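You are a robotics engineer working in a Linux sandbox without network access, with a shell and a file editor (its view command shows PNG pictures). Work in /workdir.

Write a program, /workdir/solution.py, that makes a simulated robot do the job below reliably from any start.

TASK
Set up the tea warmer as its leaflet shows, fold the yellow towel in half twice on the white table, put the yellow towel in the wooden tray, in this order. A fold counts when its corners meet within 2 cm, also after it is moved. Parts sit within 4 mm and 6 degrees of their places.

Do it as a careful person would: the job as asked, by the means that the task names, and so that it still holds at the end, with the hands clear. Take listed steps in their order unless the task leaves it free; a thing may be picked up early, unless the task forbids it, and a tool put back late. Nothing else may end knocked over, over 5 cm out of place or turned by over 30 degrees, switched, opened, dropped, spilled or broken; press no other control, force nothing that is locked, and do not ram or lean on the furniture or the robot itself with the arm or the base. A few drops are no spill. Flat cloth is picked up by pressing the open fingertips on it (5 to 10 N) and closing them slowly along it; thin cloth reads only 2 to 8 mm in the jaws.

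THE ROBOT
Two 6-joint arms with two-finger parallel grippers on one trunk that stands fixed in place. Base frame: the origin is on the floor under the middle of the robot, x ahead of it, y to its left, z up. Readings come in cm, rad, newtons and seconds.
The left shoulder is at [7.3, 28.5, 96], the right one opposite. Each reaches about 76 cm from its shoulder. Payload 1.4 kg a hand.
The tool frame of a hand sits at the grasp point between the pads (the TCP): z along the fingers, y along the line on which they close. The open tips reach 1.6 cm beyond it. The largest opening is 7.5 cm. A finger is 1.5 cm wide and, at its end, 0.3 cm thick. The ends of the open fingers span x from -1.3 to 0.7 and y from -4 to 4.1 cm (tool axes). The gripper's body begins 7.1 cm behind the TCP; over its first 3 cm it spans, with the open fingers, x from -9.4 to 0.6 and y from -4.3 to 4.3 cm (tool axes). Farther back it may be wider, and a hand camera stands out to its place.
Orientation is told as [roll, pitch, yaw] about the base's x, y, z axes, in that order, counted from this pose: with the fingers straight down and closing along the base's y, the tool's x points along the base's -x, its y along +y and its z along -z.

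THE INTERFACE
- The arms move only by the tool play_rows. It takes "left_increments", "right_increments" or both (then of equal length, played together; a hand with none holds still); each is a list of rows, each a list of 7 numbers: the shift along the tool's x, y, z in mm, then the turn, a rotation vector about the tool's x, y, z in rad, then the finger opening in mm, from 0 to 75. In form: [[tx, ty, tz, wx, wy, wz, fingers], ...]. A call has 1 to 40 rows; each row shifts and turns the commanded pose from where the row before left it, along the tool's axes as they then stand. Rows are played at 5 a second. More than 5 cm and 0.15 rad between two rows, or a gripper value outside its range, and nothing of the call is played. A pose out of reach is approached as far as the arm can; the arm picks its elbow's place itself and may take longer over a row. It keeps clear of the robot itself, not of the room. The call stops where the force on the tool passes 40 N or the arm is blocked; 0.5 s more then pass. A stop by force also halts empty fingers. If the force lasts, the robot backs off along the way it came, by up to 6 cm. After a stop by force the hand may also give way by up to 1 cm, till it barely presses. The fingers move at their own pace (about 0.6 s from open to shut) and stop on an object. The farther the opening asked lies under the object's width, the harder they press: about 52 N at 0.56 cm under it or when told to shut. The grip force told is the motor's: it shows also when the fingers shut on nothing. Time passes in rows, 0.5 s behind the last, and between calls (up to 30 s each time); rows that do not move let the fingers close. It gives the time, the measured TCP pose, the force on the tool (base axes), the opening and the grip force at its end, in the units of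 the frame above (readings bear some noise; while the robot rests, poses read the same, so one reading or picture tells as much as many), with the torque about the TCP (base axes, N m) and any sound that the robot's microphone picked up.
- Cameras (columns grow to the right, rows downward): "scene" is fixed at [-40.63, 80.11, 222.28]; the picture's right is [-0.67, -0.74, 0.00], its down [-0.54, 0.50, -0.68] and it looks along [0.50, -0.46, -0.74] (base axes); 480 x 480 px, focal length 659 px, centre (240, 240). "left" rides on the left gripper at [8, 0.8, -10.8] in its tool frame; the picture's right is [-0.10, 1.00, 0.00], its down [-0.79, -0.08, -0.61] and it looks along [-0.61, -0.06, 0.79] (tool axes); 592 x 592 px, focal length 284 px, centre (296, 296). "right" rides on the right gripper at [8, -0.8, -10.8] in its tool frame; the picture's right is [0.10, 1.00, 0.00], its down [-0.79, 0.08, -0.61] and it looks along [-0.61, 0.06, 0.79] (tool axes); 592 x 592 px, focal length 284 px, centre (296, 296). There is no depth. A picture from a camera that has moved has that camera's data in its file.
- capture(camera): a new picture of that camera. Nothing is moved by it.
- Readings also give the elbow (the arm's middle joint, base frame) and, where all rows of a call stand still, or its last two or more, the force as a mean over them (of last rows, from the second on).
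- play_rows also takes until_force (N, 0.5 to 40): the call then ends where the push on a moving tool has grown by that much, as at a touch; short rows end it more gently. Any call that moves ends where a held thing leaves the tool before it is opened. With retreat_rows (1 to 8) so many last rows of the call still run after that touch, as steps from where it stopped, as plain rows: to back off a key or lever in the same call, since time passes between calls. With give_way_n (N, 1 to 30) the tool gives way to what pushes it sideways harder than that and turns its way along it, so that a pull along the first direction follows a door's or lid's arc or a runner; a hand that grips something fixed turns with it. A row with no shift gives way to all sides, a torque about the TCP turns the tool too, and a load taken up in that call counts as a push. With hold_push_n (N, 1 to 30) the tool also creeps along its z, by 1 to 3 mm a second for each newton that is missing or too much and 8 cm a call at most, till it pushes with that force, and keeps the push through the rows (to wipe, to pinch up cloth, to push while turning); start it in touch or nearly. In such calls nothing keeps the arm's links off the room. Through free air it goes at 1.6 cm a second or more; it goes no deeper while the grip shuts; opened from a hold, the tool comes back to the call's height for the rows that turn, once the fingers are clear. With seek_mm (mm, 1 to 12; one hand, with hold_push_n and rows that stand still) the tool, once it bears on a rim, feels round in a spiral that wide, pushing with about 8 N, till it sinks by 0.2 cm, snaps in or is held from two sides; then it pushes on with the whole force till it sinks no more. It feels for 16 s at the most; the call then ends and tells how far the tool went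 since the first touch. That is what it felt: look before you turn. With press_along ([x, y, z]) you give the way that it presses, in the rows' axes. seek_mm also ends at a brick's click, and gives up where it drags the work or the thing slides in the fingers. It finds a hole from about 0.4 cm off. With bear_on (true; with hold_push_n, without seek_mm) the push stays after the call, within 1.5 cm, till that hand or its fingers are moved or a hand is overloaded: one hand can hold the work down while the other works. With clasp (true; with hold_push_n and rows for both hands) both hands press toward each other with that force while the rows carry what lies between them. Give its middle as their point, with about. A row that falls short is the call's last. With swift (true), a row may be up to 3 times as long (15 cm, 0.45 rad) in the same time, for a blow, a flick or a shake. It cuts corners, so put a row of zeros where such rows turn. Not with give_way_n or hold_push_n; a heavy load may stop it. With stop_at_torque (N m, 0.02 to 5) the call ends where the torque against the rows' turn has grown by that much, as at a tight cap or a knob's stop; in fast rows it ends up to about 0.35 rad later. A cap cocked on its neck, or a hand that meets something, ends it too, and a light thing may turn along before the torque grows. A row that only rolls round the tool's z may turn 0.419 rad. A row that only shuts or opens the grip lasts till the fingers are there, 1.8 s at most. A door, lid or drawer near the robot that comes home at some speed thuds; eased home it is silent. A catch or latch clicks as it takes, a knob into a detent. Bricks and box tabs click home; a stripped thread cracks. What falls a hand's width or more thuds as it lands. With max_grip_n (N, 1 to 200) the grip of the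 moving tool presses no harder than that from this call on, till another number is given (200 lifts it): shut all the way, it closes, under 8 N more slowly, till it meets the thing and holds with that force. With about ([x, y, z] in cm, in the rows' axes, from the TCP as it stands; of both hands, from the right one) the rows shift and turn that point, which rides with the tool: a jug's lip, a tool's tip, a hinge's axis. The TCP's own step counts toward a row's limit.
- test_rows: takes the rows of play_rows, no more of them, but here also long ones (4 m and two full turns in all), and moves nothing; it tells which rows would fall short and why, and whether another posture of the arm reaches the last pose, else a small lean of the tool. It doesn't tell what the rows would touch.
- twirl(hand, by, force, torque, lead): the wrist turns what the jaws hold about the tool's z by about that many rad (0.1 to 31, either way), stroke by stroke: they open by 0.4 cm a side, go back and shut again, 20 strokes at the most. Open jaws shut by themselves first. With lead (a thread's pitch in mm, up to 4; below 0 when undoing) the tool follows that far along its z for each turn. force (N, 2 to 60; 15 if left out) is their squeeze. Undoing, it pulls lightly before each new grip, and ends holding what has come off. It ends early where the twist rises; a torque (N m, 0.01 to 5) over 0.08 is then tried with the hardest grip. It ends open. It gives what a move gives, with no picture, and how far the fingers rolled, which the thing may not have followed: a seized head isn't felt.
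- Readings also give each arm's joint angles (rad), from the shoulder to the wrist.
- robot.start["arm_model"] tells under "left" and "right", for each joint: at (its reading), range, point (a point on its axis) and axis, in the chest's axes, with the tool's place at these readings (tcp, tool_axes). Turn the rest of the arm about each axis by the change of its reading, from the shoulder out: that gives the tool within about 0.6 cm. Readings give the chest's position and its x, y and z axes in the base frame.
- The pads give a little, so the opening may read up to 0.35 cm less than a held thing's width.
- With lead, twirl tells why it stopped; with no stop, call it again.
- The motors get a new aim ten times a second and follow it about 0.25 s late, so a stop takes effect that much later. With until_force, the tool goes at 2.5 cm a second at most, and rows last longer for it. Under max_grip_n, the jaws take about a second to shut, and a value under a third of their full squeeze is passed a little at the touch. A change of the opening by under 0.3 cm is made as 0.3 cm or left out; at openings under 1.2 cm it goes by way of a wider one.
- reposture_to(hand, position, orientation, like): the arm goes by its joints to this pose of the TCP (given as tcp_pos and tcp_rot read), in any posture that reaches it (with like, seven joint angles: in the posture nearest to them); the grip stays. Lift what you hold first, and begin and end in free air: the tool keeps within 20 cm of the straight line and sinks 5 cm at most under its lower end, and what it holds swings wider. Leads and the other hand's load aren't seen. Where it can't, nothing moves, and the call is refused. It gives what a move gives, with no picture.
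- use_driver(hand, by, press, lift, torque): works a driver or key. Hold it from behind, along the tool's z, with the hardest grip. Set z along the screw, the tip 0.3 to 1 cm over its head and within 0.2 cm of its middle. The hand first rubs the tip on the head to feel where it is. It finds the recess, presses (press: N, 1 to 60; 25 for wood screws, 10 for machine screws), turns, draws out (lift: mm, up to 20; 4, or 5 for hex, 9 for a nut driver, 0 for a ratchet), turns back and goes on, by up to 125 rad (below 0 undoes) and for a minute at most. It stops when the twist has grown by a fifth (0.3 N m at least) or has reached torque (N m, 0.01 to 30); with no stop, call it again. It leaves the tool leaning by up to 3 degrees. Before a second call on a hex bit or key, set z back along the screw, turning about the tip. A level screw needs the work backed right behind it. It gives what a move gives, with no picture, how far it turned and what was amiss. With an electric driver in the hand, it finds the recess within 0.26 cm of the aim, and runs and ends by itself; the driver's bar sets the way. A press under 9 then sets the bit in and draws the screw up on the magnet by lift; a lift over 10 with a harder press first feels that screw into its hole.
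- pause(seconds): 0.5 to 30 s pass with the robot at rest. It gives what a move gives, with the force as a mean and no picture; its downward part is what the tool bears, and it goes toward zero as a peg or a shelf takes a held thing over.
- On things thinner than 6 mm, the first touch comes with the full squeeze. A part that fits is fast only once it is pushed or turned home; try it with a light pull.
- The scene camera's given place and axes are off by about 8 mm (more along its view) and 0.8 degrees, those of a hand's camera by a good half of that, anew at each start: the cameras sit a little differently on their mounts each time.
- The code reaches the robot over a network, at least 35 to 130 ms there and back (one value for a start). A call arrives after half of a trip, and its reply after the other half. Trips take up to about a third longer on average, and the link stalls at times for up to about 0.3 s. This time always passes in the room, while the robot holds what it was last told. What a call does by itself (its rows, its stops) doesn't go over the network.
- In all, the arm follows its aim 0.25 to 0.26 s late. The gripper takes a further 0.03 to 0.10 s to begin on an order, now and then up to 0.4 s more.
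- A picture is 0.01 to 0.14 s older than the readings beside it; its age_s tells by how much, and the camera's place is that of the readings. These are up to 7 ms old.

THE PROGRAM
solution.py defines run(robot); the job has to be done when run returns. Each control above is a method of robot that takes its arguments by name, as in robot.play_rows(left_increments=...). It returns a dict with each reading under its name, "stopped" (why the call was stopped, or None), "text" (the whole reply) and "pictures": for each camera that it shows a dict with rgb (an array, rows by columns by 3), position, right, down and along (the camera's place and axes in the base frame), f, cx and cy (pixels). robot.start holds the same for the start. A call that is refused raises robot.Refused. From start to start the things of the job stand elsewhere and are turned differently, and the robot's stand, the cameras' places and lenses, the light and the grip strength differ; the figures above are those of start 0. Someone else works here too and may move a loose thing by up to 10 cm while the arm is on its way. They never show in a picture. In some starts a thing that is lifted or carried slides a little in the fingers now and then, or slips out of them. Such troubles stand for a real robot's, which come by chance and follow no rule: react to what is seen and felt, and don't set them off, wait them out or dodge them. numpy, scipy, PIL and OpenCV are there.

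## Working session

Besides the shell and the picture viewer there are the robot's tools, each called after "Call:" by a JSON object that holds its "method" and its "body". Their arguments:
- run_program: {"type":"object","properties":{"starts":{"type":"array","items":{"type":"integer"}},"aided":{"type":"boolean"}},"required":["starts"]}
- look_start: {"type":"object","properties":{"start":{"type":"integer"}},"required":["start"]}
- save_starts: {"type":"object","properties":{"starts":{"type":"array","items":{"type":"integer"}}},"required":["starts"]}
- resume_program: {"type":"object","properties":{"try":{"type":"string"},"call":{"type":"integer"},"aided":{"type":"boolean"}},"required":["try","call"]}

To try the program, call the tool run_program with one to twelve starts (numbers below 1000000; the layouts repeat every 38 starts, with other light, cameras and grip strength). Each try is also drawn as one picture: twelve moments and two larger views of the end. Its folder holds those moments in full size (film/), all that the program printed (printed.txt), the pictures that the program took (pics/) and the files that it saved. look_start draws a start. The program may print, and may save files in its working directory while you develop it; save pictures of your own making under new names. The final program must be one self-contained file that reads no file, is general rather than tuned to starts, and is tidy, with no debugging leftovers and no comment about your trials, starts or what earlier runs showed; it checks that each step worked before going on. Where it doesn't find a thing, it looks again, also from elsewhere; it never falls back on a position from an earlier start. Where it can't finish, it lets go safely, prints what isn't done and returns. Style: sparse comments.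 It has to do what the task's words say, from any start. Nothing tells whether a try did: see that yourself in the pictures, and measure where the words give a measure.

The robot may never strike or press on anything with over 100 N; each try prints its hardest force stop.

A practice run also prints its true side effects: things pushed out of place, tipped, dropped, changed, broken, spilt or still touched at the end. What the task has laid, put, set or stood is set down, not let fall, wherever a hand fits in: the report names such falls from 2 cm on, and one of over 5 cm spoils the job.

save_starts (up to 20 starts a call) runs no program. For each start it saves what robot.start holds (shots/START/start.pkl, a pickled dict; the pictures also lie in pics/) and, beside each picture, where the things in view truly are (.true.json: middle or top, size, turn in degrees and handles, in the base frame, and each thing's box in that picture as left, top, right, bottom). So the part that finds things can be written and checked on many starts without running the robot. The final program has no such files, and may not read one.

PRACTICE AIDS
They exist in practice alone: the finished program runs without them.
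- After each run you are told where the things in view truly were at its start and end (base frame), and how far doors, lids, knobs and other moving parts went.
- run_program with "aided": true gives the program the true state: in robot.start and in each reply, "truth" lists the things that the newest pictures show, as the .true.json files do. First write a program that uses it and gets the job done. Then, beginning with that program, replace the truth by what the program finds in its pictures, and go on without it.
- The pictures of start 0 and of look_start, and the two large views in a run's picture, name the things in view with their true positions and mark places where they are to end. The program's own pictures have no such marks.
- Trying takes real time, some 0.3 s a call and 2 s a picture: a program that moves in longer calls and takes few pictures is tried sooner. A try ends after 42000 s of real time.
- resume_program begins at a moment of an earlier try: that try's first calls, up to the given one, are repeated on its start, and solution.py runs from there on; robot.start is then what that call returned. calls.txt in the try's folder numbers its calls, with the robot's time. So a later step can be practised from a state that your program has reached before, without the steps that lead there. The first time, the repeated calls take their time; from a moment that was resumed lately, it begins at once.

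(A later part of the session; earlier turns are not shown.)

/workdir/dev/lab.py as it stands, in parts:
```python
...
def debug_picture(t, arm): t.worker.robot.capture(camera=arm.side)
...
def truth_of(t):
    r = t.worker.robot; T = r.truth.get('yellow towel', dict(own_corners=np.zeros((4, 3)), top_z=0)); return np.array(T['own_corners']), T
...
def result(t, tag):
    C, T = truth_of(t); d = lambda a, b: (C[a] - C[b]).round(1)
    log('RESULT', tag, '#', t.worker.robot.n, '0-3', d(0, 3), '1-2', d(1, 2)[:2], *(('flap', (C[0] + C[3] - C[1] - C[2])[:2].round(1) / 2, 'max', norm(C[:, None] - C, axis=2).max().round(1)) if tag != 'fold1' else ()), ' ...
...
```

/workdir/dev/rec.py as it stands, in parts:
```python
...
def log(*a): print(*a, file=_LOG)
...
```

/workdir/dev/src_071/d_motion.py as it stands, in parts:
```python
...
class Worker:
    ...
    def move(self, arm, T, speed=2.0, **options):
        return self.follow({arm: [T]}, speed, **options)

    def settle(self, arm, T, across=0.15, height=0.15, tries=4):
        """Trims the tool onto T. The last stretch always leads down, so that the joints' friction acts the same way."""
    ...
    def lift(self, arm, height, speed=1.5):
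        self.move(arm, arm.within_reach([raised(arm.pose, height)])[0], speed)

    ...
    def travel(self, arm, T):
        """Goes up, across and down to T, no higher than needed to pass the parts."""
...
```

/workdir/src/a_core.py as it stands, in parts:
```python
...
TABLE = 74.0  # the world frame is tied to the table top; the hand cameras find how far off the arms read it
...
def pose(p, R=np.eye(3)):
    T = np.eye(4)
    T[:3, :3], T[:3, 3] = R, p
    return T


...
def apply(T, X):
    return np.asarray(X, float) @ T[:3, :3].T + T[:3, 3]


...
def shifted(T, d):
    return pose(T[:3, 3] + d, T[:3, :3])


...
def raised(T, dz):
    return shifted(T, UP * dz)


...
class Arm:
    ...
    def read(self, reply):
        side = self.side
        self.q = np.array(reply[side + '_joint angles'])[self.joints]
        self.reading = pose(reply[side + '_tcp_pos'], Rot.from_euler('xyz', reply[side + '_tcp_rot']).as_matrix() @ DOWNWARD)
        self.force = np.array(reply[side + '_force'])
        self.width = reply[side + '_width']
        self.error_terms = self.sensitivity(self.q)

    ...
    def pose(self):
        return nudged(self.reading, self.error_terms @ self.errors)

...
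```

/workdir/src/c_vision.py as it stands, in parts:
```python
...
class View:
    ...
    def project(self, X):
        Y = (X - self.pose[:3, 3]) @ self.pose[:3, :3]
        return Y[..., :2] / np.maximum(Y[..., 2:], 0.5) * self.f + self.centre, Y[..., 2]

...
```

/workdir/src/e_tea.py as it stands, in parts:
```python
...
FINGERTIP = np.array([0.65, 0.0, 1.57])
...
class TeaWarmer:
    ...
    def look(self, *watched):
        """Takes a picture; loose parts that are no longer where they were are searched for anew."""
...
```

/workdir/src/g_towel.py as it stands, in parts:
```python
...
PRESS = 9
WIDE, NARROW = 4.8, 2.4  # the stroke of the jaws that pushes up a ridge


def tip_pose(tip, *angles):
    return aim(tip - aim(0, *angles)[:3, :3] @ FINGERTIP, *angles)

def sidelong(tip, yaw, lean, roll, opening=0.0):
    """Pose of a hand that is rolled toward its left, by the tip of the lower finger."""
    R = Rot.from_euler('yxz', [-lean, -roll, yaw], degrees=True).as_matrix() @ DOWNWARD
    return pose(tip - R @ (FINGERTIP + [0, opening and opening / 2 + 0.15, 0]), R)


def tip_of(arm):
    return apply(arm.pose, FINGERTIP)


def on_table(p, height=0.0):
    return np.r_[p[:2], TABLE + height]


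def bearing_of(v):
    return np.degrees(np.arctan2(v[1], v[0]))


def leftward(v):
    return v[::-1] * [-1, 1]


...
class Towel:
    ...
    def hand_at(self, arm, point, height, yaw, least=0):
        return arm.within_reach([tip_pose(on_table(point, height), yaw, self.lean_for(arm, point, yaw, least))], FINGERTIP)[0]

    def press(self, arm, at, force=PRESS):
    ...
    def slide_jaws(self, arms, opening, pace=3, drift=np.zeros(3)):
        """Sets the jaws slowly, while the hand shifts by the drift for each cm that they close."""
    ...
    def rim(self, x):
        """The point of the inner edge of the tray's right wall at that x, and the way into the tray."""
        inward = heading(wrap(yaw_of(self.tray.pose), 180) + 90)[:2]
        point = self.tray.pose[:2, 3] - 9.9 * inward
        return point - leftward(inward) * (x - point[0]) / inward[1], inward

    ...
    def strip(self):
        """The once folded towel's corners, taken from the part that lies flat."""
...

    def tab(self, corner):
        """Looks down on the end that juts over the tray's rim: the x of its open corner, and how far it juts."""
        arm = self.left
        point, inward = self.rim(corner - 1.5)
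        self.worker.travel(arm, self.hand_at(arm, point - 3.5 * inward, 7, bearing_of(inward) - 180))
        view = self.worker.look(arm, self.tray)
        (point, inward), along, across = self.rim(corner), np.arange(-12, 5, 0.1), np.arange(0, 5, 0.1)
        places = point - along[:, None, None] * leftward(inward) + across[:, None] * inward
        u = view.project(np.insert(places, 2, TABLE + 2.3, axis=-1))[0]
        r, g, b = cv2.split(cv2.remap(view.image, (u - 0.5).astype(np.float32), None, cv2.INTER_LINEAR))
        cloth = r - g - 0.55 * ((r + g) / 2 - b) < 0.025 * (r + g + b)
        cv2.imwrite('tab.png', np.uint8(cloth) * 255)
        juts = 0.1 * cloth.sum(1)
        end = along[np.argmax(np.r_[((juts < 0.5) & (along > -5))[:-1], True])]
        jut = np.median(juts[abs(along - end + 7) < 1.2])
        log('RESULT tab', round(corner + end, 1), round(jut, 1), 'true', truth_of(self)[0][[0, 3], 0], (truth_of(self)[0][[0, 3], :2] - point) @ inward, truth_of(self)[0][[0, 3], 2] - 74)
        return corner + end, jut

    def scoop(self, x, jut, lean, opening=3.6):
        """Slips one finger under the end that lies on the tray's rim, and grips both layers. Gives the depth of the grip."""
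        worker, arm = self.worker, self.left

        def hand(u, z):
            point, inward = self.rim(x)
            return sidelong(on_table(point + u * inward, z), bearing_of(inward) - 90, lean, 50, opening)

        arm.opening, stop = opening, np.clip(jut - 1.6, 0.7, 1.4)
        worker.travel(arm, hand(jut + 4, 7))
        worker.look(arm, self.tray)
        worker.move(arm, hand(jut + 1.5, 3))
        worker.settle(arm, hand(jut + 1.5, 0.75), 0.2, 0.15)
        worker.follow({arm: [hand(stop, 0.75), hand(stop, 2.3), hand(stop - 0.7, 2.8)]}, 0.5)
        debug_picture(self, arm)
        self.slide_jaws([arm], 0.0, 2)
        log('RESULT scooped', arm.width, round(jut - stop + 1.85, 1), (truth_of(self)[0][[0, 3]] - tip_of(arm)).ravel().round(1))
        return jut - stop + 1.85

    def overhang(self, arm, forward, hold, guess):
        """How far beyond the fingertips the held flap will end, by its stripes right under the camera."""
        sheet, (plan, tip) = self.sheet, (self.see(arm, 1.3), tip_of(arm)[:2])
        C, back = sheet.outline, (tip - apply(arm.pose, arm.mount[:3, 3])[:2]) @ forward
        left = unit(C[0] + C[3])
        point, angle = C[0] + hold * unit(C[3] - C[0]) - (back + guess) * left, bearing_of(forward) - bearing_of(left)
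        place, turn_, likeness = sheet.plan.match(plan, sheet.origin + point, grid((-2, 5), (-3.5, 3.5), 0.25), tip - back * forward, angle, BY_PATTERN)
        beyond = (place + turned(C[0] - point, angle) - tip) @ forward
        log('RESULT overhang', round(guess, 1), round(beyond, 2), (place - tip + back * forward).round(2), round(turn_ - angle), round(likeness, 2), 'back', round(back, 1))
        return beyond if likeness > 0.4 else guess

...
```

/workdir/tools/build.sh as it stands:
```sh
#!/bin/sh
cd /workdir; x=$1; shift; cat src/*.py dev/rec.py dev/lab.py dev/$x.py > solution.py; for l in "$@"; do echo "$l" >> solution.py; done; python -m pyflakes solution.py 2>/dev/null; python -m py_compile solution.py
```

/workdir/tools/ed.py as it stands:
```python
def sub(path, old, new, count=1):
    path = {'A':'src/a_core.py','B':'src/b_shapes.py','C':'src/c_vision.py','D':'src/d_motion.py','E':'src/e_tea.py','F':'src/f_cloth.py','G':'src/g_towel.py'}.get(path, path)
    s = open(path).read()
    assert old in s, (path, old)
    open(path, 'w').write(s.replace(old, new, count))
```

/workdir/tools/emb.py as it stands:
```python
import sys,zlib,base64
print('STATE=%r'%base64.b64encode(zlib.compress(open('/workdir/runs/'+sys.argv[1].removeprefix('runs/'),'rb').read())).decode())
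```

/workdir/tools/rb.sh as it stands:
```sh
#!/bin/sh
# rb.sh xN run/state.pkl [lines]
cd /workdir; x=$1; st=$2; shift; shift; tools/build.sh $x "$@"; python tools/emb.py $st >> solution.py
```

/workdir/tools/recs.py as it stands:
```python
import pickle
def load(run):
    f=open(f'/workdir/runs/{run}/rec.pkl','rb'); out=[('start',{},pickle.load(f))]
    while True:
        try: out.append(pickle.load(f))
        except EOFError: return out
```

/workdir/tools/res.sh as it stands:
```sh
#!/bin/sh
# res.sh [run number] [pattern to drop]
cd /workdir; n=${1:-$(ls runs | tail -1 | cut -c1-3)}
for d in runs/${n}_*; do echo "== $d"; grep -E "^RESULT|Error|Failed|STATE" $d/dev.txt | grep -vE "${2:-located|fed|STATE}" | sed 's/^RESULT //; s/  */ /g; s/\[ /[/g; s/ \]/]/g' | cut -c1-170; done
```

```bash
cd /workdir && for f in x5 x6 x7 x8 x9 x10 x11 x12 x14 x16 x17; do echo "#### $f"; cut -c1-210 dev/$f.py | head -45; done | head -230
```

```text
#### x5
import re
def run(robot):
    robot = Rec(robot)
    try:
        w = Worker(robot); w.park(w.left); w.park(w.right); data = []
        for a, ys in ((w.right, (-62, -45, -30, -15, 0)), (w.left, (30, 5))):
          for y in ys:
            for z in (76, 82):
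                for yaw in (-60, -30, 0, 30, 60):
                    for lean in (-10, 5, 20):
                        if (z > 76 or a is w.left) and abs(yaw) == 30: continue
                        P = [aim((40, y, 95), yaw, lean), aim((40, y, z), yaw, lean)] + [aim((x, y, z), yaw, lean) for x in np.arange(36, 14, -1.)]
                        rows = rows_between(a.reading, P, [4.] * len(P), [1] * len(P))
                        r = robot.r.test_rows(**{a.side + '_increments': rows})
                        data.append((a.side, y, z, yaw, lean, r['text']))
                        if len(data) == 3: log({k: v for k, v in r.items() if k != 'truth'})
        pickle.dump(data, open('data.pkl', 'wb'))
    except Exception:
        log(traceback.format_exc()); print(traceback.format_exc()[-150:])
#### x6
# yaw (right hand; mirrored for left), inset from near edge, inset from side, opening
VAR = {0: (0, 1.0, 2.4, 3.5), 1: (0, 1.0, 0.9, 3.0), 2: (80, 0.9, 1.8, 3.0), 3: (45, 1.0, 1.0, 3.5), 4: (-45, 1.2, 1.2, 3.5), 5: (80, 2.2, 2.2, 3.5)}
def run(robot):
    robot = Rec(robot)
    try:
        lab = Lab(robot); w = lab.w; L, R = lab.L, lab.R
        yaw, ix, iy, op = VAR[ORDER.index(which(robot))]; log('RESULT variant', yaw, ix, iy, op)
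        lab.calibrate(); C = lab.truth('start')[:, :2] + lab.offset; save_state(w)
        P = {}
        for arm, i in ((L, 0), (R, 1)):
            y = -arm.sign * yaw; lean = 0; arm.opening = op
            w.travel(arm, tip_pose(np.r_[C[i] + [ix + 2, -arm.sign * iy], 79], y, lean))
            c = lab.see(arm)[i]; log('   corner', c - C[i])
            lab.pinch(arm, c + [ix, -arm.sign * iy], y, lean, op); P[arm] = c
        C = lab.truth('pinched')[:, :2] + lab.offset
        start = {arm: tip_of(arm) for arm in (L, R)}
        end = {arm: np.r_[C[j] + [-0.5, -arm.sign * max(iy, 1.5)], 74.8] for arm, j in ((L, 3), (R, 2))}
        def at(arm, t):
            p = start[arm] * (1 - t) + end[arm] * t + UP * 12 * np.sin(np.pi * t) ** 0.9
            return arm.within_reach([tip_pose(p, -arm.sign * yaw, 0)])[0]
        for ts in ([0.03, 0.1, 0.2], [0.35, 0.5], [0.65, 0.8], [0.9, 0.96, 0.999]):
            w.follow({arm: [at(arm, t) for t in ts] for arm in (L, R)}, 1.5)
            robot.capture(camera='left'); robot.capture(camera='right'); lab.truth(ts[-1], None)
        for arm in (L, R): arm.opening = 3.0; log('   end miss', tip_of(arm) - end[arm])
        w.play({arm: [[0] * 6 + [x] for x in (10, 20, 30, 30)] for arm in (L, R)})
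        robot.capture(camera='left'); robot.capture(camera='right'); lab.truth('open', None)
        w.follow({arm: arm.within_reach([raised(arm.pose, 4), shifted(arm.pose, [-4, 0, 18])]) for arm in (L, R)}, 2.0)
        lab.see(L); lab.see(R); lab.truth('RESULT'); save_state(w, 'state2.pkl')
    except Exception:
        log(traceback.format_exc()); print(traceback.format_exc()[-150:])
#### x7
V = [(3, 2.6, 6, 0, 0), (3, 3.6, 6, 0, 0), (4.5, 3.5, 6, 0, 0), (4.5, 5.2, 6, 0, 0), (2, 2.6, 6, 0, 0), (3, 3.6, 6, -11, 0), (3, 3.6, 9, 0, 0), (3, 3.6, 3, 0, 0), (4.5, 3.5, 6, -11, 0), (3, 3.6, 6, 0, 1), (4.5,
def run(robot):
    robot = Rec(robot)
    try:
        lab = Lab(robot, load_state(robot, STATE)); w = lab.w; L, R = lab.L, lab.R
        e = np.array([32.0, 13.]); out = np.array([-1., 0])
        for i, (op, inset, f, lean, sh) in enumerate(V):
            e[1] = (14, 9, 4)[i % 3]
            e = lab.pinch2(L, e, out, inset, op, f, lean, sh); T = L.pose
            st = w.move(L, raised(T, 4), 1.0); robot.capture(camera='left')
            log('RESULT', robot.n, (op, inset, f, lean, sh), lab.info, 'lifted', L.width, st or '', 'top', robot.truth['yellow towel']['top_z'])
            w.move(L, shifted(T, [1.5, 0, .5]), 1.0); w.jaws(L, 1, 2, 3, 3); w.move(L, shifted(T, [1.5, 0, 5]), 1.5)
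    except Exception:
        log(traceback.format_exc()); print(traceback.format_exc()[-150:])
#### x8
def run(robot):
    robot = Rec(robot)
    try:
        w = quick_start(robot); t = Towel(w); t.find(); t.survey(); save_state(w)
        t.first_fold(); t.survey(.4); result(t, 'fold1'); save_state(w, 'state1.pkl')
        t.second_fold(); t.survey(.8); result(t, 'fold2'); save_state(w, 'state2.pkl')
    except Exception:
        log(traceback.format_exc()); print(traceback.format_exc()[-100:])
#### x9
def trial(t, arm, e, out, opening, outer, mode, force, lean, roll, layers=1):
    w = t.worker; yaw = wrap(bearing_of(out) + 90 + arm.sign * 30, 180) - arm.sign * 30
    arm.opening = opening
    w.travel(arm, tip_pose(on_table(e - out * 2.5, 5), yaw, lean)); p = t.see(arm); d = p.edge(e, out)
    e = e + out * (d or 0)
    s = np.sign(aim(0, yaw)[:2, 1] @ out)   # roll > 0: outer finger higher
    at = tip_pose(on_table(e - out * (outer + opening / 2)), yaw, lean, roll * s)
    w.move(arm, raised(at, 1.8), 2.0); w.settle(arm, raised(at, 0.9), 0.2, 0.3, 2)
    down = lambda: dict(hold_push_n=force, press_along=(-arm.pose[2, :3]).tolist())
    w.play({arm: [[0] * 6 + [10 * opening]] * 6}, **down()); t0 = tip_of(arm); F = arm.force[2]; r0 = np.degrees(arm.pose[2, 1]) * s
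    debug_picture(t, arm); n0 = w.robot.n
    ws = [*np.linspace(opening, 0, int(3 * opening))[1:], 0, 0]
    if mode == 'plain': w.jaws(arm, *ws)
    else:
        for _ in range(3):
            if not w.jaws(arm, *ws, **down()): break
            ws = [*np.linspace(arm.width, 0, int(3 * arm.width) + 2)[1:], 0, 0]
    w1 = arm.width; debug_picture(t, arm); here = arm.pose
    w.move(arm, shifted(here, np.r_[out * 1.5, 2.5]), 1.5)
    log('RESULT', arm.side[0], n0, f'op {opening} out {outer} {mode} F {force}/{F:.0f} lean {lean} roll {roll}/{r0:.1f} z {t0[2]-74:.1f} e {e.round(0)} w {w1} {arm.width}')
    if arm.width > .05:
        w.move(arm, shifted(here, np.r_[out * (opening / 2 - .2), 0.3]), 1.5)
    w.jaws(arm, 1, 2, 2); w.move(arm, shifted(arm.pose, np.r_[out * .5, 3]), 1.5)
    if arm.width > .05 and w1 > .05:
        # iron the edge flat
        arm.opening = 0.0
        w.move(arm, tip_pose(on_table(e - out * (opening + 2), 3), yaw, lean), 3); w.move(arm, tip_pose(on_table(e - out * (opening + 2), .45), yaw, lean), 2)
        w.move(arm, tip_pose(on_table(e + out * 1, .45), yaw, lean), 2); w.lift(arm, 3)
def run(robot):
    robot = Rec(robot)
    try:
        w = quick_start(robot); t = Towel(w); t.find(); t.survey(); save_state(w)
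        C = t.corners; fw = unit(C[2] + C[3] - C[0] - C[1]); rng = np.random.default_rng(which(robot))
        V = list(product((3, 4, 5), (0.8,), ('plain', 'hold'), (6, 10), (0, -11), (-2.5, 2.5))); order = rng.permutation(len(V))
        places = [(w.left, 0, 1, 3), (w.left, 0, 1, 17), (w.left, 0, 1, 10), (w.right, 1, 0, 5), (w.right, 1, 0, 17), (w.right, 1, 0, 10)]
        last = None
        for k, i in enumerate(order[:30]):
            arm, a, b, d = places[k % 6]
            if last is not None and last is not arm: w.park(last)
            last = arm
            e = C[a] + unit(C[b] - C[a]) * d
            trial(t, arm, e, fw * (1 if a == 3 else -1), *V[i])
    except Exception:
        log(traceback.format_exc()); print(traceback.format_exc()[-100:])
#### x10
def roll_of(arm): return np.degrees(np.arcsin(arm.pose[2, 1]))
def touch(t, arm, at, opening, force=6, **k):
    w = t.worker; arm.opening = opening
    w.move(arm, raised(at, 1.6), 2.0); w.move(arm, raised(at, 0.9), 0.7)
    w.jaws(arm, *[opening] * k.pop('n', 6), hold_push_n=force, press_along=(-arm.pose[2, :3]).tolist(), **k)
    return roll_of(arm), tip_of(arm)[2] - 74, arm.force[2]
def level(t, arm, e, out):
    w = t.worker; yaw = -90 * arm.sign; arm.opening = 7.4
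    c = on_table(e - out * 5.2)
    w.travel(arm, tip_pose(raised(pose(c), 4)[:3, 3], yaw, 0)); t.see(arm)
    R = np.array([touch(t, arm, tip_pose(c, yaw, 0, r), 7.4) for r in (-4, 4, -2, 2, 0, -4, 4)])
    est = lambda a, b: (R[a, 0] + R[b, 0]) / 2 + np.degrees((R[a, 1] - R[b, 1]) / 7.6)
    log('RESULT V', arm.side, ' '.join(f'{a:.1f}:{b:.3f}/{f:.0f}' for a, b, f in R), 'roll0', np.round([est(0, 1), est(2, 3), est(5, 6)], 2))
    r0 = (est(0, 1) + est(5, 6)) / 2
    log('RESULT giveway', np.round(touch(t, arm, tip_pose(c, yaw, 0, 3), 7.4, 10, n=15, give_way_n=2), 2), tip_of(arm) - c)
    w.lift(arm, 2)
    return r0
def trial(t, arm, e, out, opening, outer, mode, force, r0, roll):
    w = t.worker; yaw = -90 * arm.sign; arm.opening = opening
    s = np.sign(aim(0, yaw)[:2, 1] @ out)
    w.move(arm, tip_pose(on_table(e - out * 2.5, 4), yaw, 0, r0 + roll * s), 3); d = t.see(arm).edge(e, out)
    if d is None or d > 2.5: raise Failed('drift')
    e = e + out * d
    at = tip_pose(on_table(e - out * (outer + opening / 2)), yaw, 0, r0 + roll * s)
    r, z, F = touch(t, arm, at, opening, force); n0 = w.robot.n
    down = dict(hold_push_n=force, press_along=(-arm.pose[2, :3]).tolist())
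    ws = [*np.linspace(opening, 0, int(3 * opening))[1:], 0, 0]
    if mode == 'plain': w.jaws(arm, *ws)
    else:
        for _ in range(3):
            if not w.jaws(arm, *ws, **down): break
            ws = [*np.linspace(arm.width, 0, int(3 * arm.width) + 2)[1:], 0, 0]
    w1 = arm.width; debug_picture(t, arm)
    log('RESULT', arm.side[0], w.robot.n, f'op {opening} out {outer} {mode} F {force}/{F:.0f} roll {roll}/{(r - r0) * s:.1f}/{(roll_of(arm) - r0) * s:.1f} z {z:.2f} d {d:.1f} w {w1}')
    w.jaws(arm, *np.linspace(0, opening, int(2 * opening))[1:], opening); w.lift(arm, 2)
def run(robot):
    robot = Rec(robot)
    try:
        w = quick_start(robot); t = Towel(w); t.find(); t.survey(); save_state(w)
        C = t.corners; fw = unit(C[2] + C[3] - C[0] - C[1]); mode = 'plain' if which(robot) == 2 else 'hold'
        for arm, a, b, d in [(w.left, 0, 1, 3.5), (w.right, 1, 0, 7)]:
            e = C[a] + unit(C[b] - C[a]) * d
            r0 = level(t, arm, e, -fw)
            for opening, roll in [(3.5, 0), (3.5, 1), (3.5, -1), (3.5, 2), (3.5, -2), (2.5, 0), (5, 0), (2.5, 1.5), (2.5, -1.5)]:
                trial(t, arm, e, -fw, opening, 0.9, mode, 7, r0, roll)
#### x11
def fold2(t, hold=7.4, h=9, tilt=0, tilt0=0, pull=None, sink=0, held=False, pinch=TWO_LAYERS, land=1.0, sweep=4, opening=3, lean=5, lead=0, who='left', end='left', dyaw=0):
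    w, C = t.worker, t.corners; arm = getattr(w, who)
    a, b, c, d = (3, 0, 2, 1) if end == 'left' else (2, 1, 3, 0)
    start, goal = C[a] + unit(C[b] - C[a]) * hold, C[c] + unit(C[d] - C[c]) * hold
    forward = unit(goal - start); yaw = wrap(bearing_of(forward) + 90, 180) + dyaw
    global SINK, HELD; SINK, HELD = sink, held; options = []
    for p in np.arange(0, 17, 2.):
        for l in range(0, 31, 5):
            path = [tip_pose(on_table(goal - forward * (p + k), z), yaw, l) for k, z in ((pinch.flap + 5, 6), (pinch.flap, 1), (0, 2), (0, 6))]
            trouble = (arm.room(path) < 0.04).sum() + (w.world.clearance(path, 3.0) < 1.2).sum()
            options.append((20 * trouble + p / 2 + abs(l - 5) / 2.5, p, l))
    _, pull, lean = min(options); log('RESULT plan2', np.round(min(options), 1))
    if t.pinch(arm, start, -forward, pinch, yaw, lean) is None: raise Failed('pinch')
    result(t, 'pinched'); SINK, HELD = 0, False
    start = tip_of(arm)[:2]; axis = np.cross(UP, np.r_[forward, 0])
    def hand(p, z, tilt, lead=0):
        T = tip_pose(on_table(p, z), yaw + lead, lean) @ pose(FINGERTIP)
        return nudged(T, np.r_[0, 0, 0, axis * np.radians(tilt)]) @ pose(-FINGERTIP)
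    def go(path, speed=1.5):
        w.follow({arm: arm.within_reach([hand(*p) for p in path], FINGERTIP)}, speed); debug_picture(t, arm)
    go([(start, 2, -10), (start - forward * min(pull, 2), 5, 0), (start - forward * pull, 5, 0)]); result(t, 'lifted')
    start = start - forward * pull; C -= forward * pull
    go([(start + forward * 3, (h + 4.5) / 2, tilt0 / 2, lead), (start + forward * 10, h, tilt0, lead)])
    go([(start + forward * 17, h, tilt0, lead / 2)])
    plan = t.see(arm, 0.4)
    for i in (c, d):
        seen = plan.corner(C, i, 6.0); log('   far corner', C[i], seen)
        C[i] = C[i] if seen is None else seen
    debug_corners(t, 'mid2')
    goal = C[c] + unit(C[d] - C[c]) * hold - forward * pinch.flap
    go([(goal - forward * 5, min(h, 6), tilt), (goal, land, tilt)], 1.0)
    w.move(arm, arm.within_reach([hand(goal, land, tilt)], FINGERTIP)[0], 0.5)
    log('RESULT landed', (tip_of(arm) - on_table(goal)).round(1), arm.width, 'tilt', np.degrees(np.arcsin(-arm.pose[:2, 2] @ forward)).round())
    t.let_go([arm], forward, sweep, opening); debug_picture(t, arm)
    C[[a, b]] = (C[[a, b]] + C[[c, d]]) / 2

def press(t, force=10):
    w, C, arm = t.worker, t.corners, t.left
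    p = C[2] + unit(C[1] - C[2]) * 1.2 + unit(C[3] - C[2]) * 1.6; arm.opening = 1.0
    at = t.hand(arm, [on_table(p, 0.8)], 0, 5)[0]
    w.travel(arm, raised(at, 4)); w.move(arm, raised(at, 1.0), 1.0)
    w.jaws(arm, *[1.0] * 12, hold_push_n=force, press_along=(-arm.pose[2, :3]).tolist()); debug_picture(t, arm)
    result(t, 'pressing'); w.lift(arm, 4); debug_picture(t, arm); result(t, 'pressed')
def to_tray(t, pinch=FOUR_LAYERS, h=5):
    w, C, arm = t.worker, t.corners, t.left
#### x12
def corners_now(t, arm):
    debug_picture(t, arm); return truth_of(t)[0]
def gather(t, arm, p, opening, force, yaw=0, lean=0, roll=0, rate=3, to=0.0, z=.3):
    w = t.worker; arm.opening = opening
    at = tip_pose(on_table(p, z), yaw, lean, roll)
    w.travel(arm, raised(at, 5)); t.see(arm); C0 = truth_of(t)[0]
    w.move(arm, raised(at, 2.2), 2.5); w.settle(arm, raised(at, 1.0), 0.15, 0.4, 3)
    w.jaws(arm, *[opening] * 7, hold_push_n=force, press_along=(-arm.pose[2, :3]).tolist()); z = tip_of(arm)[2]; r = np.degrees(arm.pose[2, 1]); F = arm.force[2]
    ws = [*np.linspace(opening, to, int(rate * (opening - to)))[1:], to, to, to]
    for _ in range(3):
        s = w.jaws(arm, *ws, max_grip_n=200)
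        if not s: break
        log('RESULT stop', s[:60], arm.width); ws = [*np.linspace(arm.width, to, int(3 * arm.width) + 2)[1:], to, to, to]
    C1 = corners_now(t, arm)
    log('RESULT gather', w.robot.n, (opening, force, lean), 'z', round(z - 74, 1), 'roll', round(r, 1), 'F', F, arm.force[2], 'w', arm.width, 'moved', (C1 - C0)[:, :2].ravel().round(1))
    w.move(arm, raised(arm.pose, force / 4.5), 1.0)
def release(t, arm, opening):
```

```bash
cd /workdir && cat > dev/v4.txt <<'EOF'
V='''
C = t.strip(); corner, jut = t.tab(C[3, 0] - 1)
corner = (corner + C[3, 0]) / 2 if abs(corner - C[3, 0]) < 2 else C[3, 0]
x = corner - 7.8; lean = 15; opening = 3.6; ROLL = 58
def hand(u, z, roll=ROLL):
    point, inward = t.rim(x)
    return sidelong(on_table(point + u * inward, z), bearing_of(inward) - 90, lean, roll, opening)
def mark(tag):
    debug_picture(t, L); point, inward = t.rim(x); tip = apply(L.pose, FINGERTIP + [0, L.width / 2 + .15, 0]); T = truth_of(t)[0]
    log('RESULT', w.robot.n, tag, 'tip', np.round([(tip[:2] - point) @ inward, tip[2] - 74], 2), 'c0', np.round([(T[0, :2] - point) @ inward, T[0, 2] - 74], 1), 'c3', np.round([(T[3, :2] - point) @ inward, T[3, 2] - 74], 1), L.width)
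L.opening = opening
w.travel(L, hand(jut + 4, 7)); w.look(L, t.tray)
w.move(L, hand(jut + 1.2, 3)); w.settle(L, hand(jut + 1.2, 0.75), 0.2, 0.15); mark('start')
for u, z in PATH:
    w.move(L, hand(u(jut) if callable(u) else u, z), 0.5); mark('')
t.slide_jaws([L], 0.0, 2); mark('shut')
p0 = L.pose
w.move(L, raised(p0, 3), 1); mark('up')
'''
EOF
tools/rb.sh x15 runs/074_start3/state1.pkl "$(cat dev/v4.txt)" "PATH=[(lambda j:j-1.0,0.75),(lambda j:j-1.0,1.8),(lambda j:j-1.0,2.8),(lambda j:j-1.0,3.6),(0.7,3.2),(0.0,2.9)]"; grep -n "STATE" runs/074_start3/dev.txt; sed -n '86,92p' runs/074_start3/calls.txt | cut -c1-120
```

```text
66:STATE state.pkl call 25
178:STATE state1.pkl call 88
237:STATE state2.pkl call 118
275:STATE state3.pkl call 138
86 135.7 s capture
87 141.3 s play_rows
88 141.4 s capture
89 145.9 s play_rows
90 146.0 s capture
91 151.3 s play_rows
92 151.3 s capture
```

Call:
{"method": "resume_program", "body": {"try": "074_start3", "call": 88, "aided": true}}

```text
start 3: the program ran to its end; ended at 174 s after 28 calls; force stops 0; side effects: none; picture: runs/075_start3/film.png
truly, at the start (base frame, cm): green tea warmer middle [54.0, -14.5, 76.5], turned -45.0 degrees; tealight middle [42.5, -18.0, 74.8], turned -90.0 degrees; cross grate middle [37.4, -28.3, 74.6], turned -44.0 degrees; green teapot middle [51.9, -40.8, 78.4], turned -180.0 degrees; ginger piece middle [34.5, -17.2, 74.8], turned -96.0 degrees; steel infuser middle [58.7, -29.3, 77.0], turned -81.0 degrees; blooming tea ball middle [37.7, -10.7, 76.0], turned -82.0 degrees; green teapot lid middle [36.0, -44.1, 75.9], turned -56.0 degrees; yellow towel middle [51.5, 12.9, 74.1], its own corners [[35.4, 31.2, 74.2], [36.6, -5.0, 74.3], [66.7, -4.9, 74.1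], [65.5, 31.4, 74.1]], 100% lying open; white table top [56.5, 2.0, 74.0], turned -90.0 degrees; towel tray top [53.4, 43.7, 74.5], turned -1.0 degrees; little dish middle [37.7, -10.7, 74.6], turned -82.0 degrees
truly, at the end (base frame, cm): green tea warmer middle [54.0, -14.5, 76.5], turned -45.0 degrees; tealight middle [42.5, -18.0, 74.8], turned -90.0 degrees; cross grate middle [37.4, -28.3, 74.6], turned -44.0 degrees; green teapot middle [51.9, -40.8, 78.4], turned -180.0 degrees; ginger piece middle [34.5, -17.2, 74.8], turned -96.0 degrees; steel infuser middle [58.7, -29.3, 77.0], turned -81.0 degrees; blooming tea ball middle [37.7, -10.7, 76.0], turned -82.0 degrees; green teapot lid middle [36.0, -44.1, 75.9], turned -56.0 degrees; yellow towel middle [43.9, 19.1, 74.6], its own corners [[50.7, 35.6, 74.6], [50.8, 2.0, 74.1], [50.9, 1.4, 74.2], [51.1, 35.7, 76.5]], 50% lying open; white table top [56.5, 2.0, 74.0], turned -90.0 degrees; towel tray top [53.2, 43.0, 74.5], turned 1.0 degrees; wooden tray middle [53.2, 43.0, 75.2], turned 1.0 degrees; lower tree half middle [45.5, -66.1, 78.7], turned -90.0 degrees; little dish middle [37.7, -10.7, 74.6], turned -82.0 degrees; gingerbread roof middle [31.5, -70.5, 75.2], turned 0.0 degrees; gingerbread fence middle [40.5, -70.5, 76.9], turned -90.0 degrees
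```

```bash
cd /workdir && tools/res.sh 075; grep -E "^  #" runs/075_start3/dev.txt | grep -v capture | cut -c1-140 | tail -13; python tools/pm.py 5 320 200,60,500,360 075:94-115
```

```text
== runs/075_start3
tab 52.1 2.5 true [51.4 51.6] [1.71 1.21] [0.8 2.9]
100 start tip [3.57 0.88] c0 [2. 0.8] c3 [1.5 2.9] 3.59
102 tip [1.78 0.88] c0 [1.9 0.6] c3 [1.3 2.2] 3.59
104 tip [1.3 1.02] c0 [2. 0.6] c3 [1.3 2.2] 3.6
106 tip [1.41 2.74] c0 [2. 0.6] c3 [1.3 2.2] 3.6
108 tip [1.52 3.56] c0 [2. 0.7] c3 [1.3 2.3] 3.6
110 tip [0.83 3.1] c0 [1.8 0.6] c3 [1.3 2.3] 3.6
112 tip [-0.04 3.] c0 [1.5 1.3] c3 [0.8 3.8] 3.6
114 shut tip [-1.07 4.82] c0 [1.8 2.2] c3 [0.9 3.5] 0.0
116 up tip [-1.09 7.5] c0 [1.3 0.6] c3 [1.4 2.5] 0.0
  #95 t159 l n3 [44.44 38.01 78.62] [-58.  -7.  12.] F [-0.9, -0.8, -0.7] w 3.6 0.1    0.9s
  #96 t160 l n3 [44.7  37.91 77.29] [-57.  -7.  12.] F [-1.7, -0.7, 0.2] w 3.6 0.0    0.7s
  #97 t161 l n1 [44.84 37.91 76.95] [-58.  -8.  12.] F [-0.4, 0.4, 0.6] w 3.6 0.1    0.7s
  #98 t162 l n1 [44.7  37.83 77.01] [-58.  -7.  13.] F [3.3, 2.9, -0.1] w 3.59 0.0    0.8s
  #99 t162 l n1 [44.66 37.81 76.96] [-58.  -7.  13.] F [-0.9, -0.5, 2.0] w 3.59 0.0    0.7s
  #101 t164 l n5 [44.48 36.04 76.93] [-58.  -7.  13.] F [0.8, 2.5, 1.1] w 3.59 0.0    4.3s
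  #103 t165 l n2 [44.32 35.52 77.08] [-57.  -7.  12.] F [1.5, 1.1, -1.3] w 3.6 0.1    3.7s
  #105 t166 l n4 [44.65 35.63 78.8 ] [-57.  -7.  12.] F [-0.5, 0.3, -0.5] w 3.6 0.0    4.5s
  #107 t168 l n2 [44.63 35.73 79.62] [-57.  -7.  12.] F [2.2, 0.7, -1.3] w 3.6 0.0    3.1s
  #109 t168 l n2 [44.5  35.04 79.15] [-57.  -7.  13.] F [0.2, 0.9, -0.1] w 3.6 0.0    3.4s
  #111 t170 l n2 [44.63 34.19 79.04] [-58.  -8.  13.] F [0.6, 0.7, 0.0] w 3.6 0.0    3.1s
  #113 t173 l n10 [44.74 34.11 79.33] [-58.  -7.  12.] F [-0.5, -0.5, -0.7] w 0.0 43.8 {'max_grip_n': 200}   11.6s
  #115 t174 l n3 [44.7  34.09 82.  ] [-58.  -7.  12.] F [-0.2, 0.0, -0.1] w 0.0 43.9    4.1s
```

View /workdir/view/m.png

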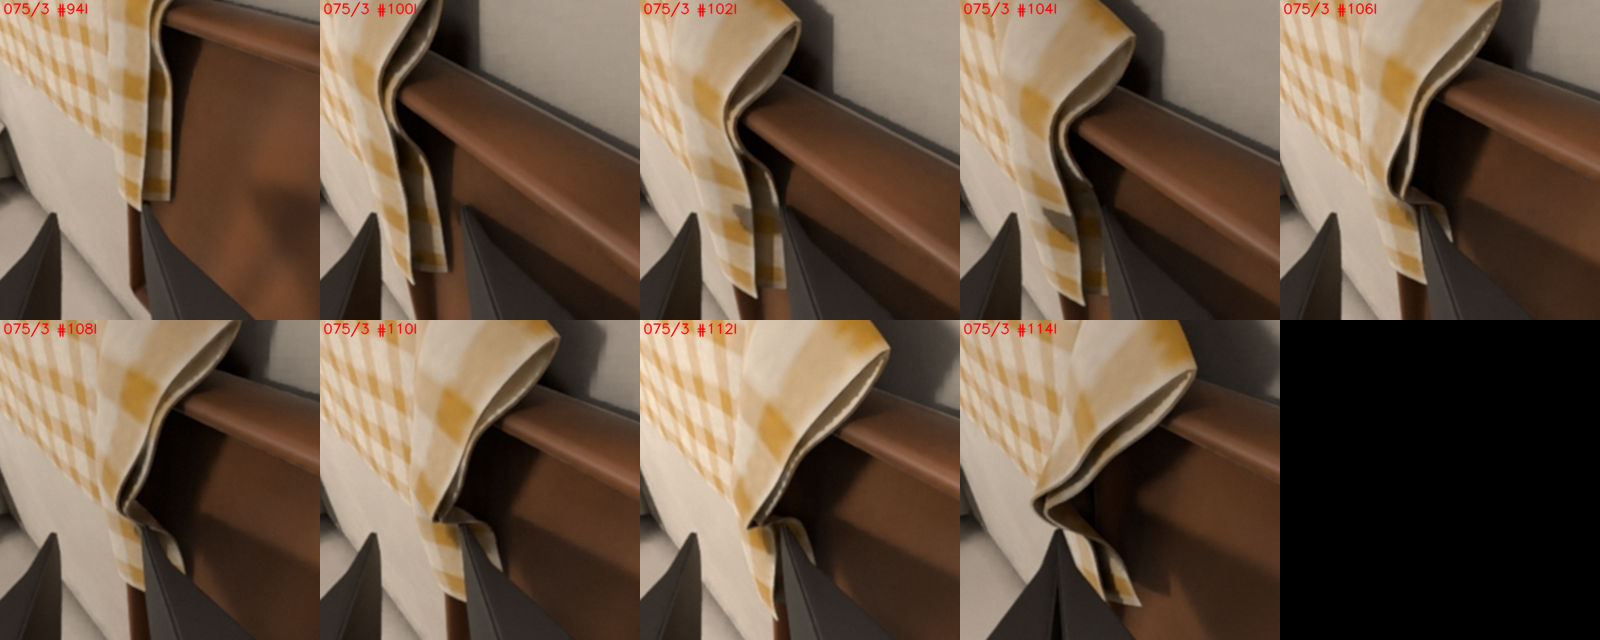

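```bash
cd /workdir && cp -r src dev/src_074 && python - <<'EOF'
exec(open('tools/ed.py').read())
s=open('src/g_towel.py').read()
a=s.index("    def tab(self, corner):"); b=s.index("    def overhang(")
new='''    def tab(self, corner):
        """The x of the open corner of the end that juts over the tray's rim, and the length that juts."""
        view = self.worker.look(self.left, self.tray)
        (point, inward), along, lengths = self.rim(corner), np.arange(-12, 5, 0.1), np.arange(1.2, 4, 0.05)
        inside, height = (np.interp(lengths, DROOP[0], values) for values in DROOP[1:])
        places = np.r_[point, TABLE] - along[:, None, None] * np.r_[leftward(inward), 0] + np.c_[np.outer(inside, inward), height]
        r, g, b = cv2.split(cv2.remap(view.image, (view.project(places)[0] - 0.5).astype(np.float32), None, cv2.INTER_LINEAR))
        cloth = r - g - 0.55 * ((r + g) / 2 - b) < 0.025 * (r + g + b)
        cv2.imwrite('tab_%03d.png' % self.worker.robot.n, np.uint8(cloth) * 255)
        juts = 1.2 + 0.05 * cloth.sum(1)
        log('RESULT tab', self.worker.robot.n, np.round([np.median(juts[abs(along - a) < 0.8]) for a in (-10, -8, -6, -4, -2)], 2), 'true', truth_of(self)[0][[0, 3], 0] - corner, (truth_of(self)[0][[0, 3], :2] - point) @ inward, truth_of(self)[0][[0, 3], 2] - 74, 'cam', ((view.pose[:2, 3] - point) @ inward).round(1), (view.pose[2, 3] - 74).round(1))
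        return np.median(juts[abs(along + 6.5) < 1.5])

    def trim(self, corner, best=2.0):
        """Draws the towel back till the end on the rim no longer droops."""
        worker, arm = self.worker, self.left
        point, inward = self.rim(corner - 6)
        arm.opening, at = 0.0, self.hand_at(arm, point - 6.5 * inward, 0.4, bearing_of(inward) - 180, 20)
        worker.travel(arm, raised(at, 4))
        self.tab(corner)
        self.press(arm, at, 4)
        for _ in range(8):
            jut = self.tab(corner)
            if jut < best + 0.15:
                break
            worker.move(arm, shifted(arm.pose, np.r_[-inward * np.clip(0.7 * (jut - best), 0.2, 0.7), 0]), 0.5)
        worker.lift(arm, 6)
        self.tab(corner)
        return jut

    def scoop(self, x, lean, roll=55, opening=3.6, stop=0.3):
        """Slips one finger under the end that lies on the tray's rim, and grips both layers."""
        worker, arm = self.worker, self.left

        def hand(u, z):
            point, inward = self.rim(x)
            return sidelong(on_table(point + u * inward, z), bearing_of(inward) - 90, lean, roll, opening)

        def mark(tag):
            debug_picture(self, arm); point, inward = self.rim(x); tip = apply(arm.pose, FINGERTIP + [0, arm.width / 2 + .15, 0]); T = truth_of(self)[0]
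            log('RESULT  ', worker.robot.n, tag, 'tip', np.round([(tip[:2] - point) @ inward, tip[2] - 74], 2), 'c0', np.round([(T[0, :2] - point) @ inward, T[0, 2] - 74], 1), 'c3', np.round([(T[3, :2] - point) @ inward, T[3, 2] - 74], 1), arm.width)

        arm.opening = opening
        worker.travel(arm, hand(6, 7))
        worker.look(arm, self.tray)
        worker.move(arm, hand(3.2, 3))
        worker.settle(arm, hand(3.2, 0.9), 0.2, 0.2)
        mark('start')
        worker.move(arm, hand(stop, 0.9), 0.5)
        mark('in')
        worker.move(arm, hand(stop, 2.4), 0.5)
        mark('up')
        self.slide_jaws([arm], 0.0, 2)
        mark('shut')

'''
s=s[:a]+new+s[b:]
s=s.replace("that pushes up a ridge\n","that pushes up a ridge\nDROOP = ((1.2, 1.5, 1.8, 2.1, 2.5, 3.0, 4.0),  # for each length that juts over the rim: how far inside and how high it ends\n         (0.3, 0.9, 1.5, 1.9, 2.1, 2.2, 3.2),\n         (4.0, 3.5, 2.9, 2.2, 1.5, 0.8, 0.6))\n",1)
open('src/g_towel.py','w').write(s)
EOF
cat > dev/v4.txt <<'EOF'
V='''
C = t.strip(); corner = C[3, 0] - .5
t.trim(corner, BEST); result(t, 'trimmed')
t.scoop(corner - 7.5, 18)
p0 = L.pose
w.move(L, shifted(p0, [0, -3, 5]), 1); debug_picture(t, L); log('RESULT up', L.width, (truth_of(t)[0][[0, 3]] - tip_of(L)).ravel().round(1))
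'''
EOF
tools/rb.sh x15 runs/074_start3/state1.pkl "$(cat dev/v4.txt)" "BEST=2.0"
```

```text
(no output)
```

Call:
{"method": "resume_program", "body": {"try": "074_start3", "call": 88, "aided": true}}

```text
start 3: the program ran to its end; ended at 180 s after 30 calls; force stops 0; side effects: honey towel is still touched; picture: runs/076_start3/film.png
truly, at the start (base frame, cm): green tea warmer middle [54.0, -14.5, 76.5], turned -45.0 degrees; tealight middle [42.5, -18.0, 74.8], turned -90.0 degrees; cross grate middle [37.4, -28.3, 74.6], turned -44.0 degrees; green teapot middle [51.9, -40.8, 78.4], turned -180.0 degrees; ginger piece middle [34.5, -17.2, 74.8], turned -96.0 degrees; steel infuser middle [58.7, -29.3, 77.0], turned -81.0 degrees; blooming tea ball middle [37.7, -10.7, 76.0], turned -82.0 degrees; green teapot lid middle [36.0, -44.1, 75.9], turned -56.0 degrees; yellow towel middle [51.5, 12.9, 74.1], its own corners [[35.4, 31.2, 74.2], [36.6, -5.0, 74.3], [66.7, -4.9, 74.1], [65.5, 31.4, 74.1]], 100% lying open; white table top [56.5, 2.0, 74.0], turned -90.0 degrees; towel tray top [53.4, 43.7, 74.5], turned -1.0 degrees; little dish middle [37.7, -10.7, 74.6], turned -82.0 degrees
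truly, at the end (base frame, cm): green tea warmer middle [54.0, -14.5, 76.5], turned -45.0 degrees; tealight middle [42.5, -18.0, 74.8], turned -90.0 degrees; cross grate middle [37.4, -28.3, 74.6], turned -44.0 degrees; green teapot middle [51.9, -40.8, 78.4], turned -180.0 degrees; ginger piece middle [34.5, -17.2, 74.8], turned -96.0 degrees; steel infuser middle [58.7, -29.3, 77.0], turned -81.0 degrees; blooming tea ball middle [37.7, -10.7, 76.0], turned -82.0 degrees; green teapot lid middle [36.0, -44.1, 75.9], turned -56.0 degrees; yellow towel middle [44.0, 18.4, 76.0], its own corners [[49.7, 32.1, 80.7], [50.8, 2.0, 74.1], [50.9, 1.4, 74.2], [50.9, 32.2, 83.8]], 46% lying open; white table top [56.5, 2.0, 74.0], turned -90.0 degrees; towel tray top [53.4, 43.3, 74.5], turned 0.0 degrees; wooden tray middle [53.4, 43.3, 75.2], turned 0.0 degrees; lower tree half middle [45.5, -66.1, 78.7], turned -90.0 degrees; little dish middle [37.7, -10.7, 74.6], turned -82.0 degrees; gingerbread roof middle [31.5, -70.5, 75.2], turned 0.0 degrees; gingerbread fence middle [40.5, -70.5, 76.9], turned -90.0 degrees
```

```bash
cd /workdir && tools/res.sh 076; python tools/pm.py 5 320 150,0,500,350 076:92-135
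```

```text
== runs/076_start3
tab 92 [1.88 1.8 1.7 1.65 1.55] true [-0.59 -0.39] [1.69 1.19] [0.8 2.9] cam 3.2 13.1
tab 96 [2.75 2.7 2.4 2.2 2.05] true [-0.69 -0.39] [1.69 1.19] [0.8 2.8] cam 3.4 9.0
tab 98 [2.45 2.4 2.2 2.08 2.] true [-0.59 -0.39] [1.69 1.19] [0.8 2.8] cam 3.3 9.0
tab 100 [2.45 2.35 2.15 2.05 1.95] true [-0.59 -0.39] [1.69 1.19] [0.8 2.8] cam 3.2 9.0
tab 102 [2.4 2.25 2.1 2. 1.92] true [-0.69 -0.39] [1.69 1.19] [0.8 2.8] cam 3.1 9.0
tab 104 [1.7 1.62 1.55 1.5 1.4] true [-0.59 -0.39] [1.69 1.19] [0.8 2.9] cam 2.9 13.7
trimmed # 104 0-3 [-0.2 0.5 -2.1] 1-2 [-0.1 0.6] flap [0.65 34.35] max 34.9 top 3.0
 110 start tip [3.07 0.81] c0 [1.7 0.8] c3 [1.2 2.9] 3.6
 112 in tip [0.34 0.72] c0 [1. 0.6] c3 [1. 3.2] 3.6
 114 up tip [-0.04 2.28] c0 [1.5 0.9] c3 [1.1 3.3] 3.6
 116 shut tip [-0.87 3.8] c0 [0.5 2.] c3 [0.9 4.5] 0.31
up 0.31 [5.3 1.5 -2.2 6.5 1.6 0.9]
```

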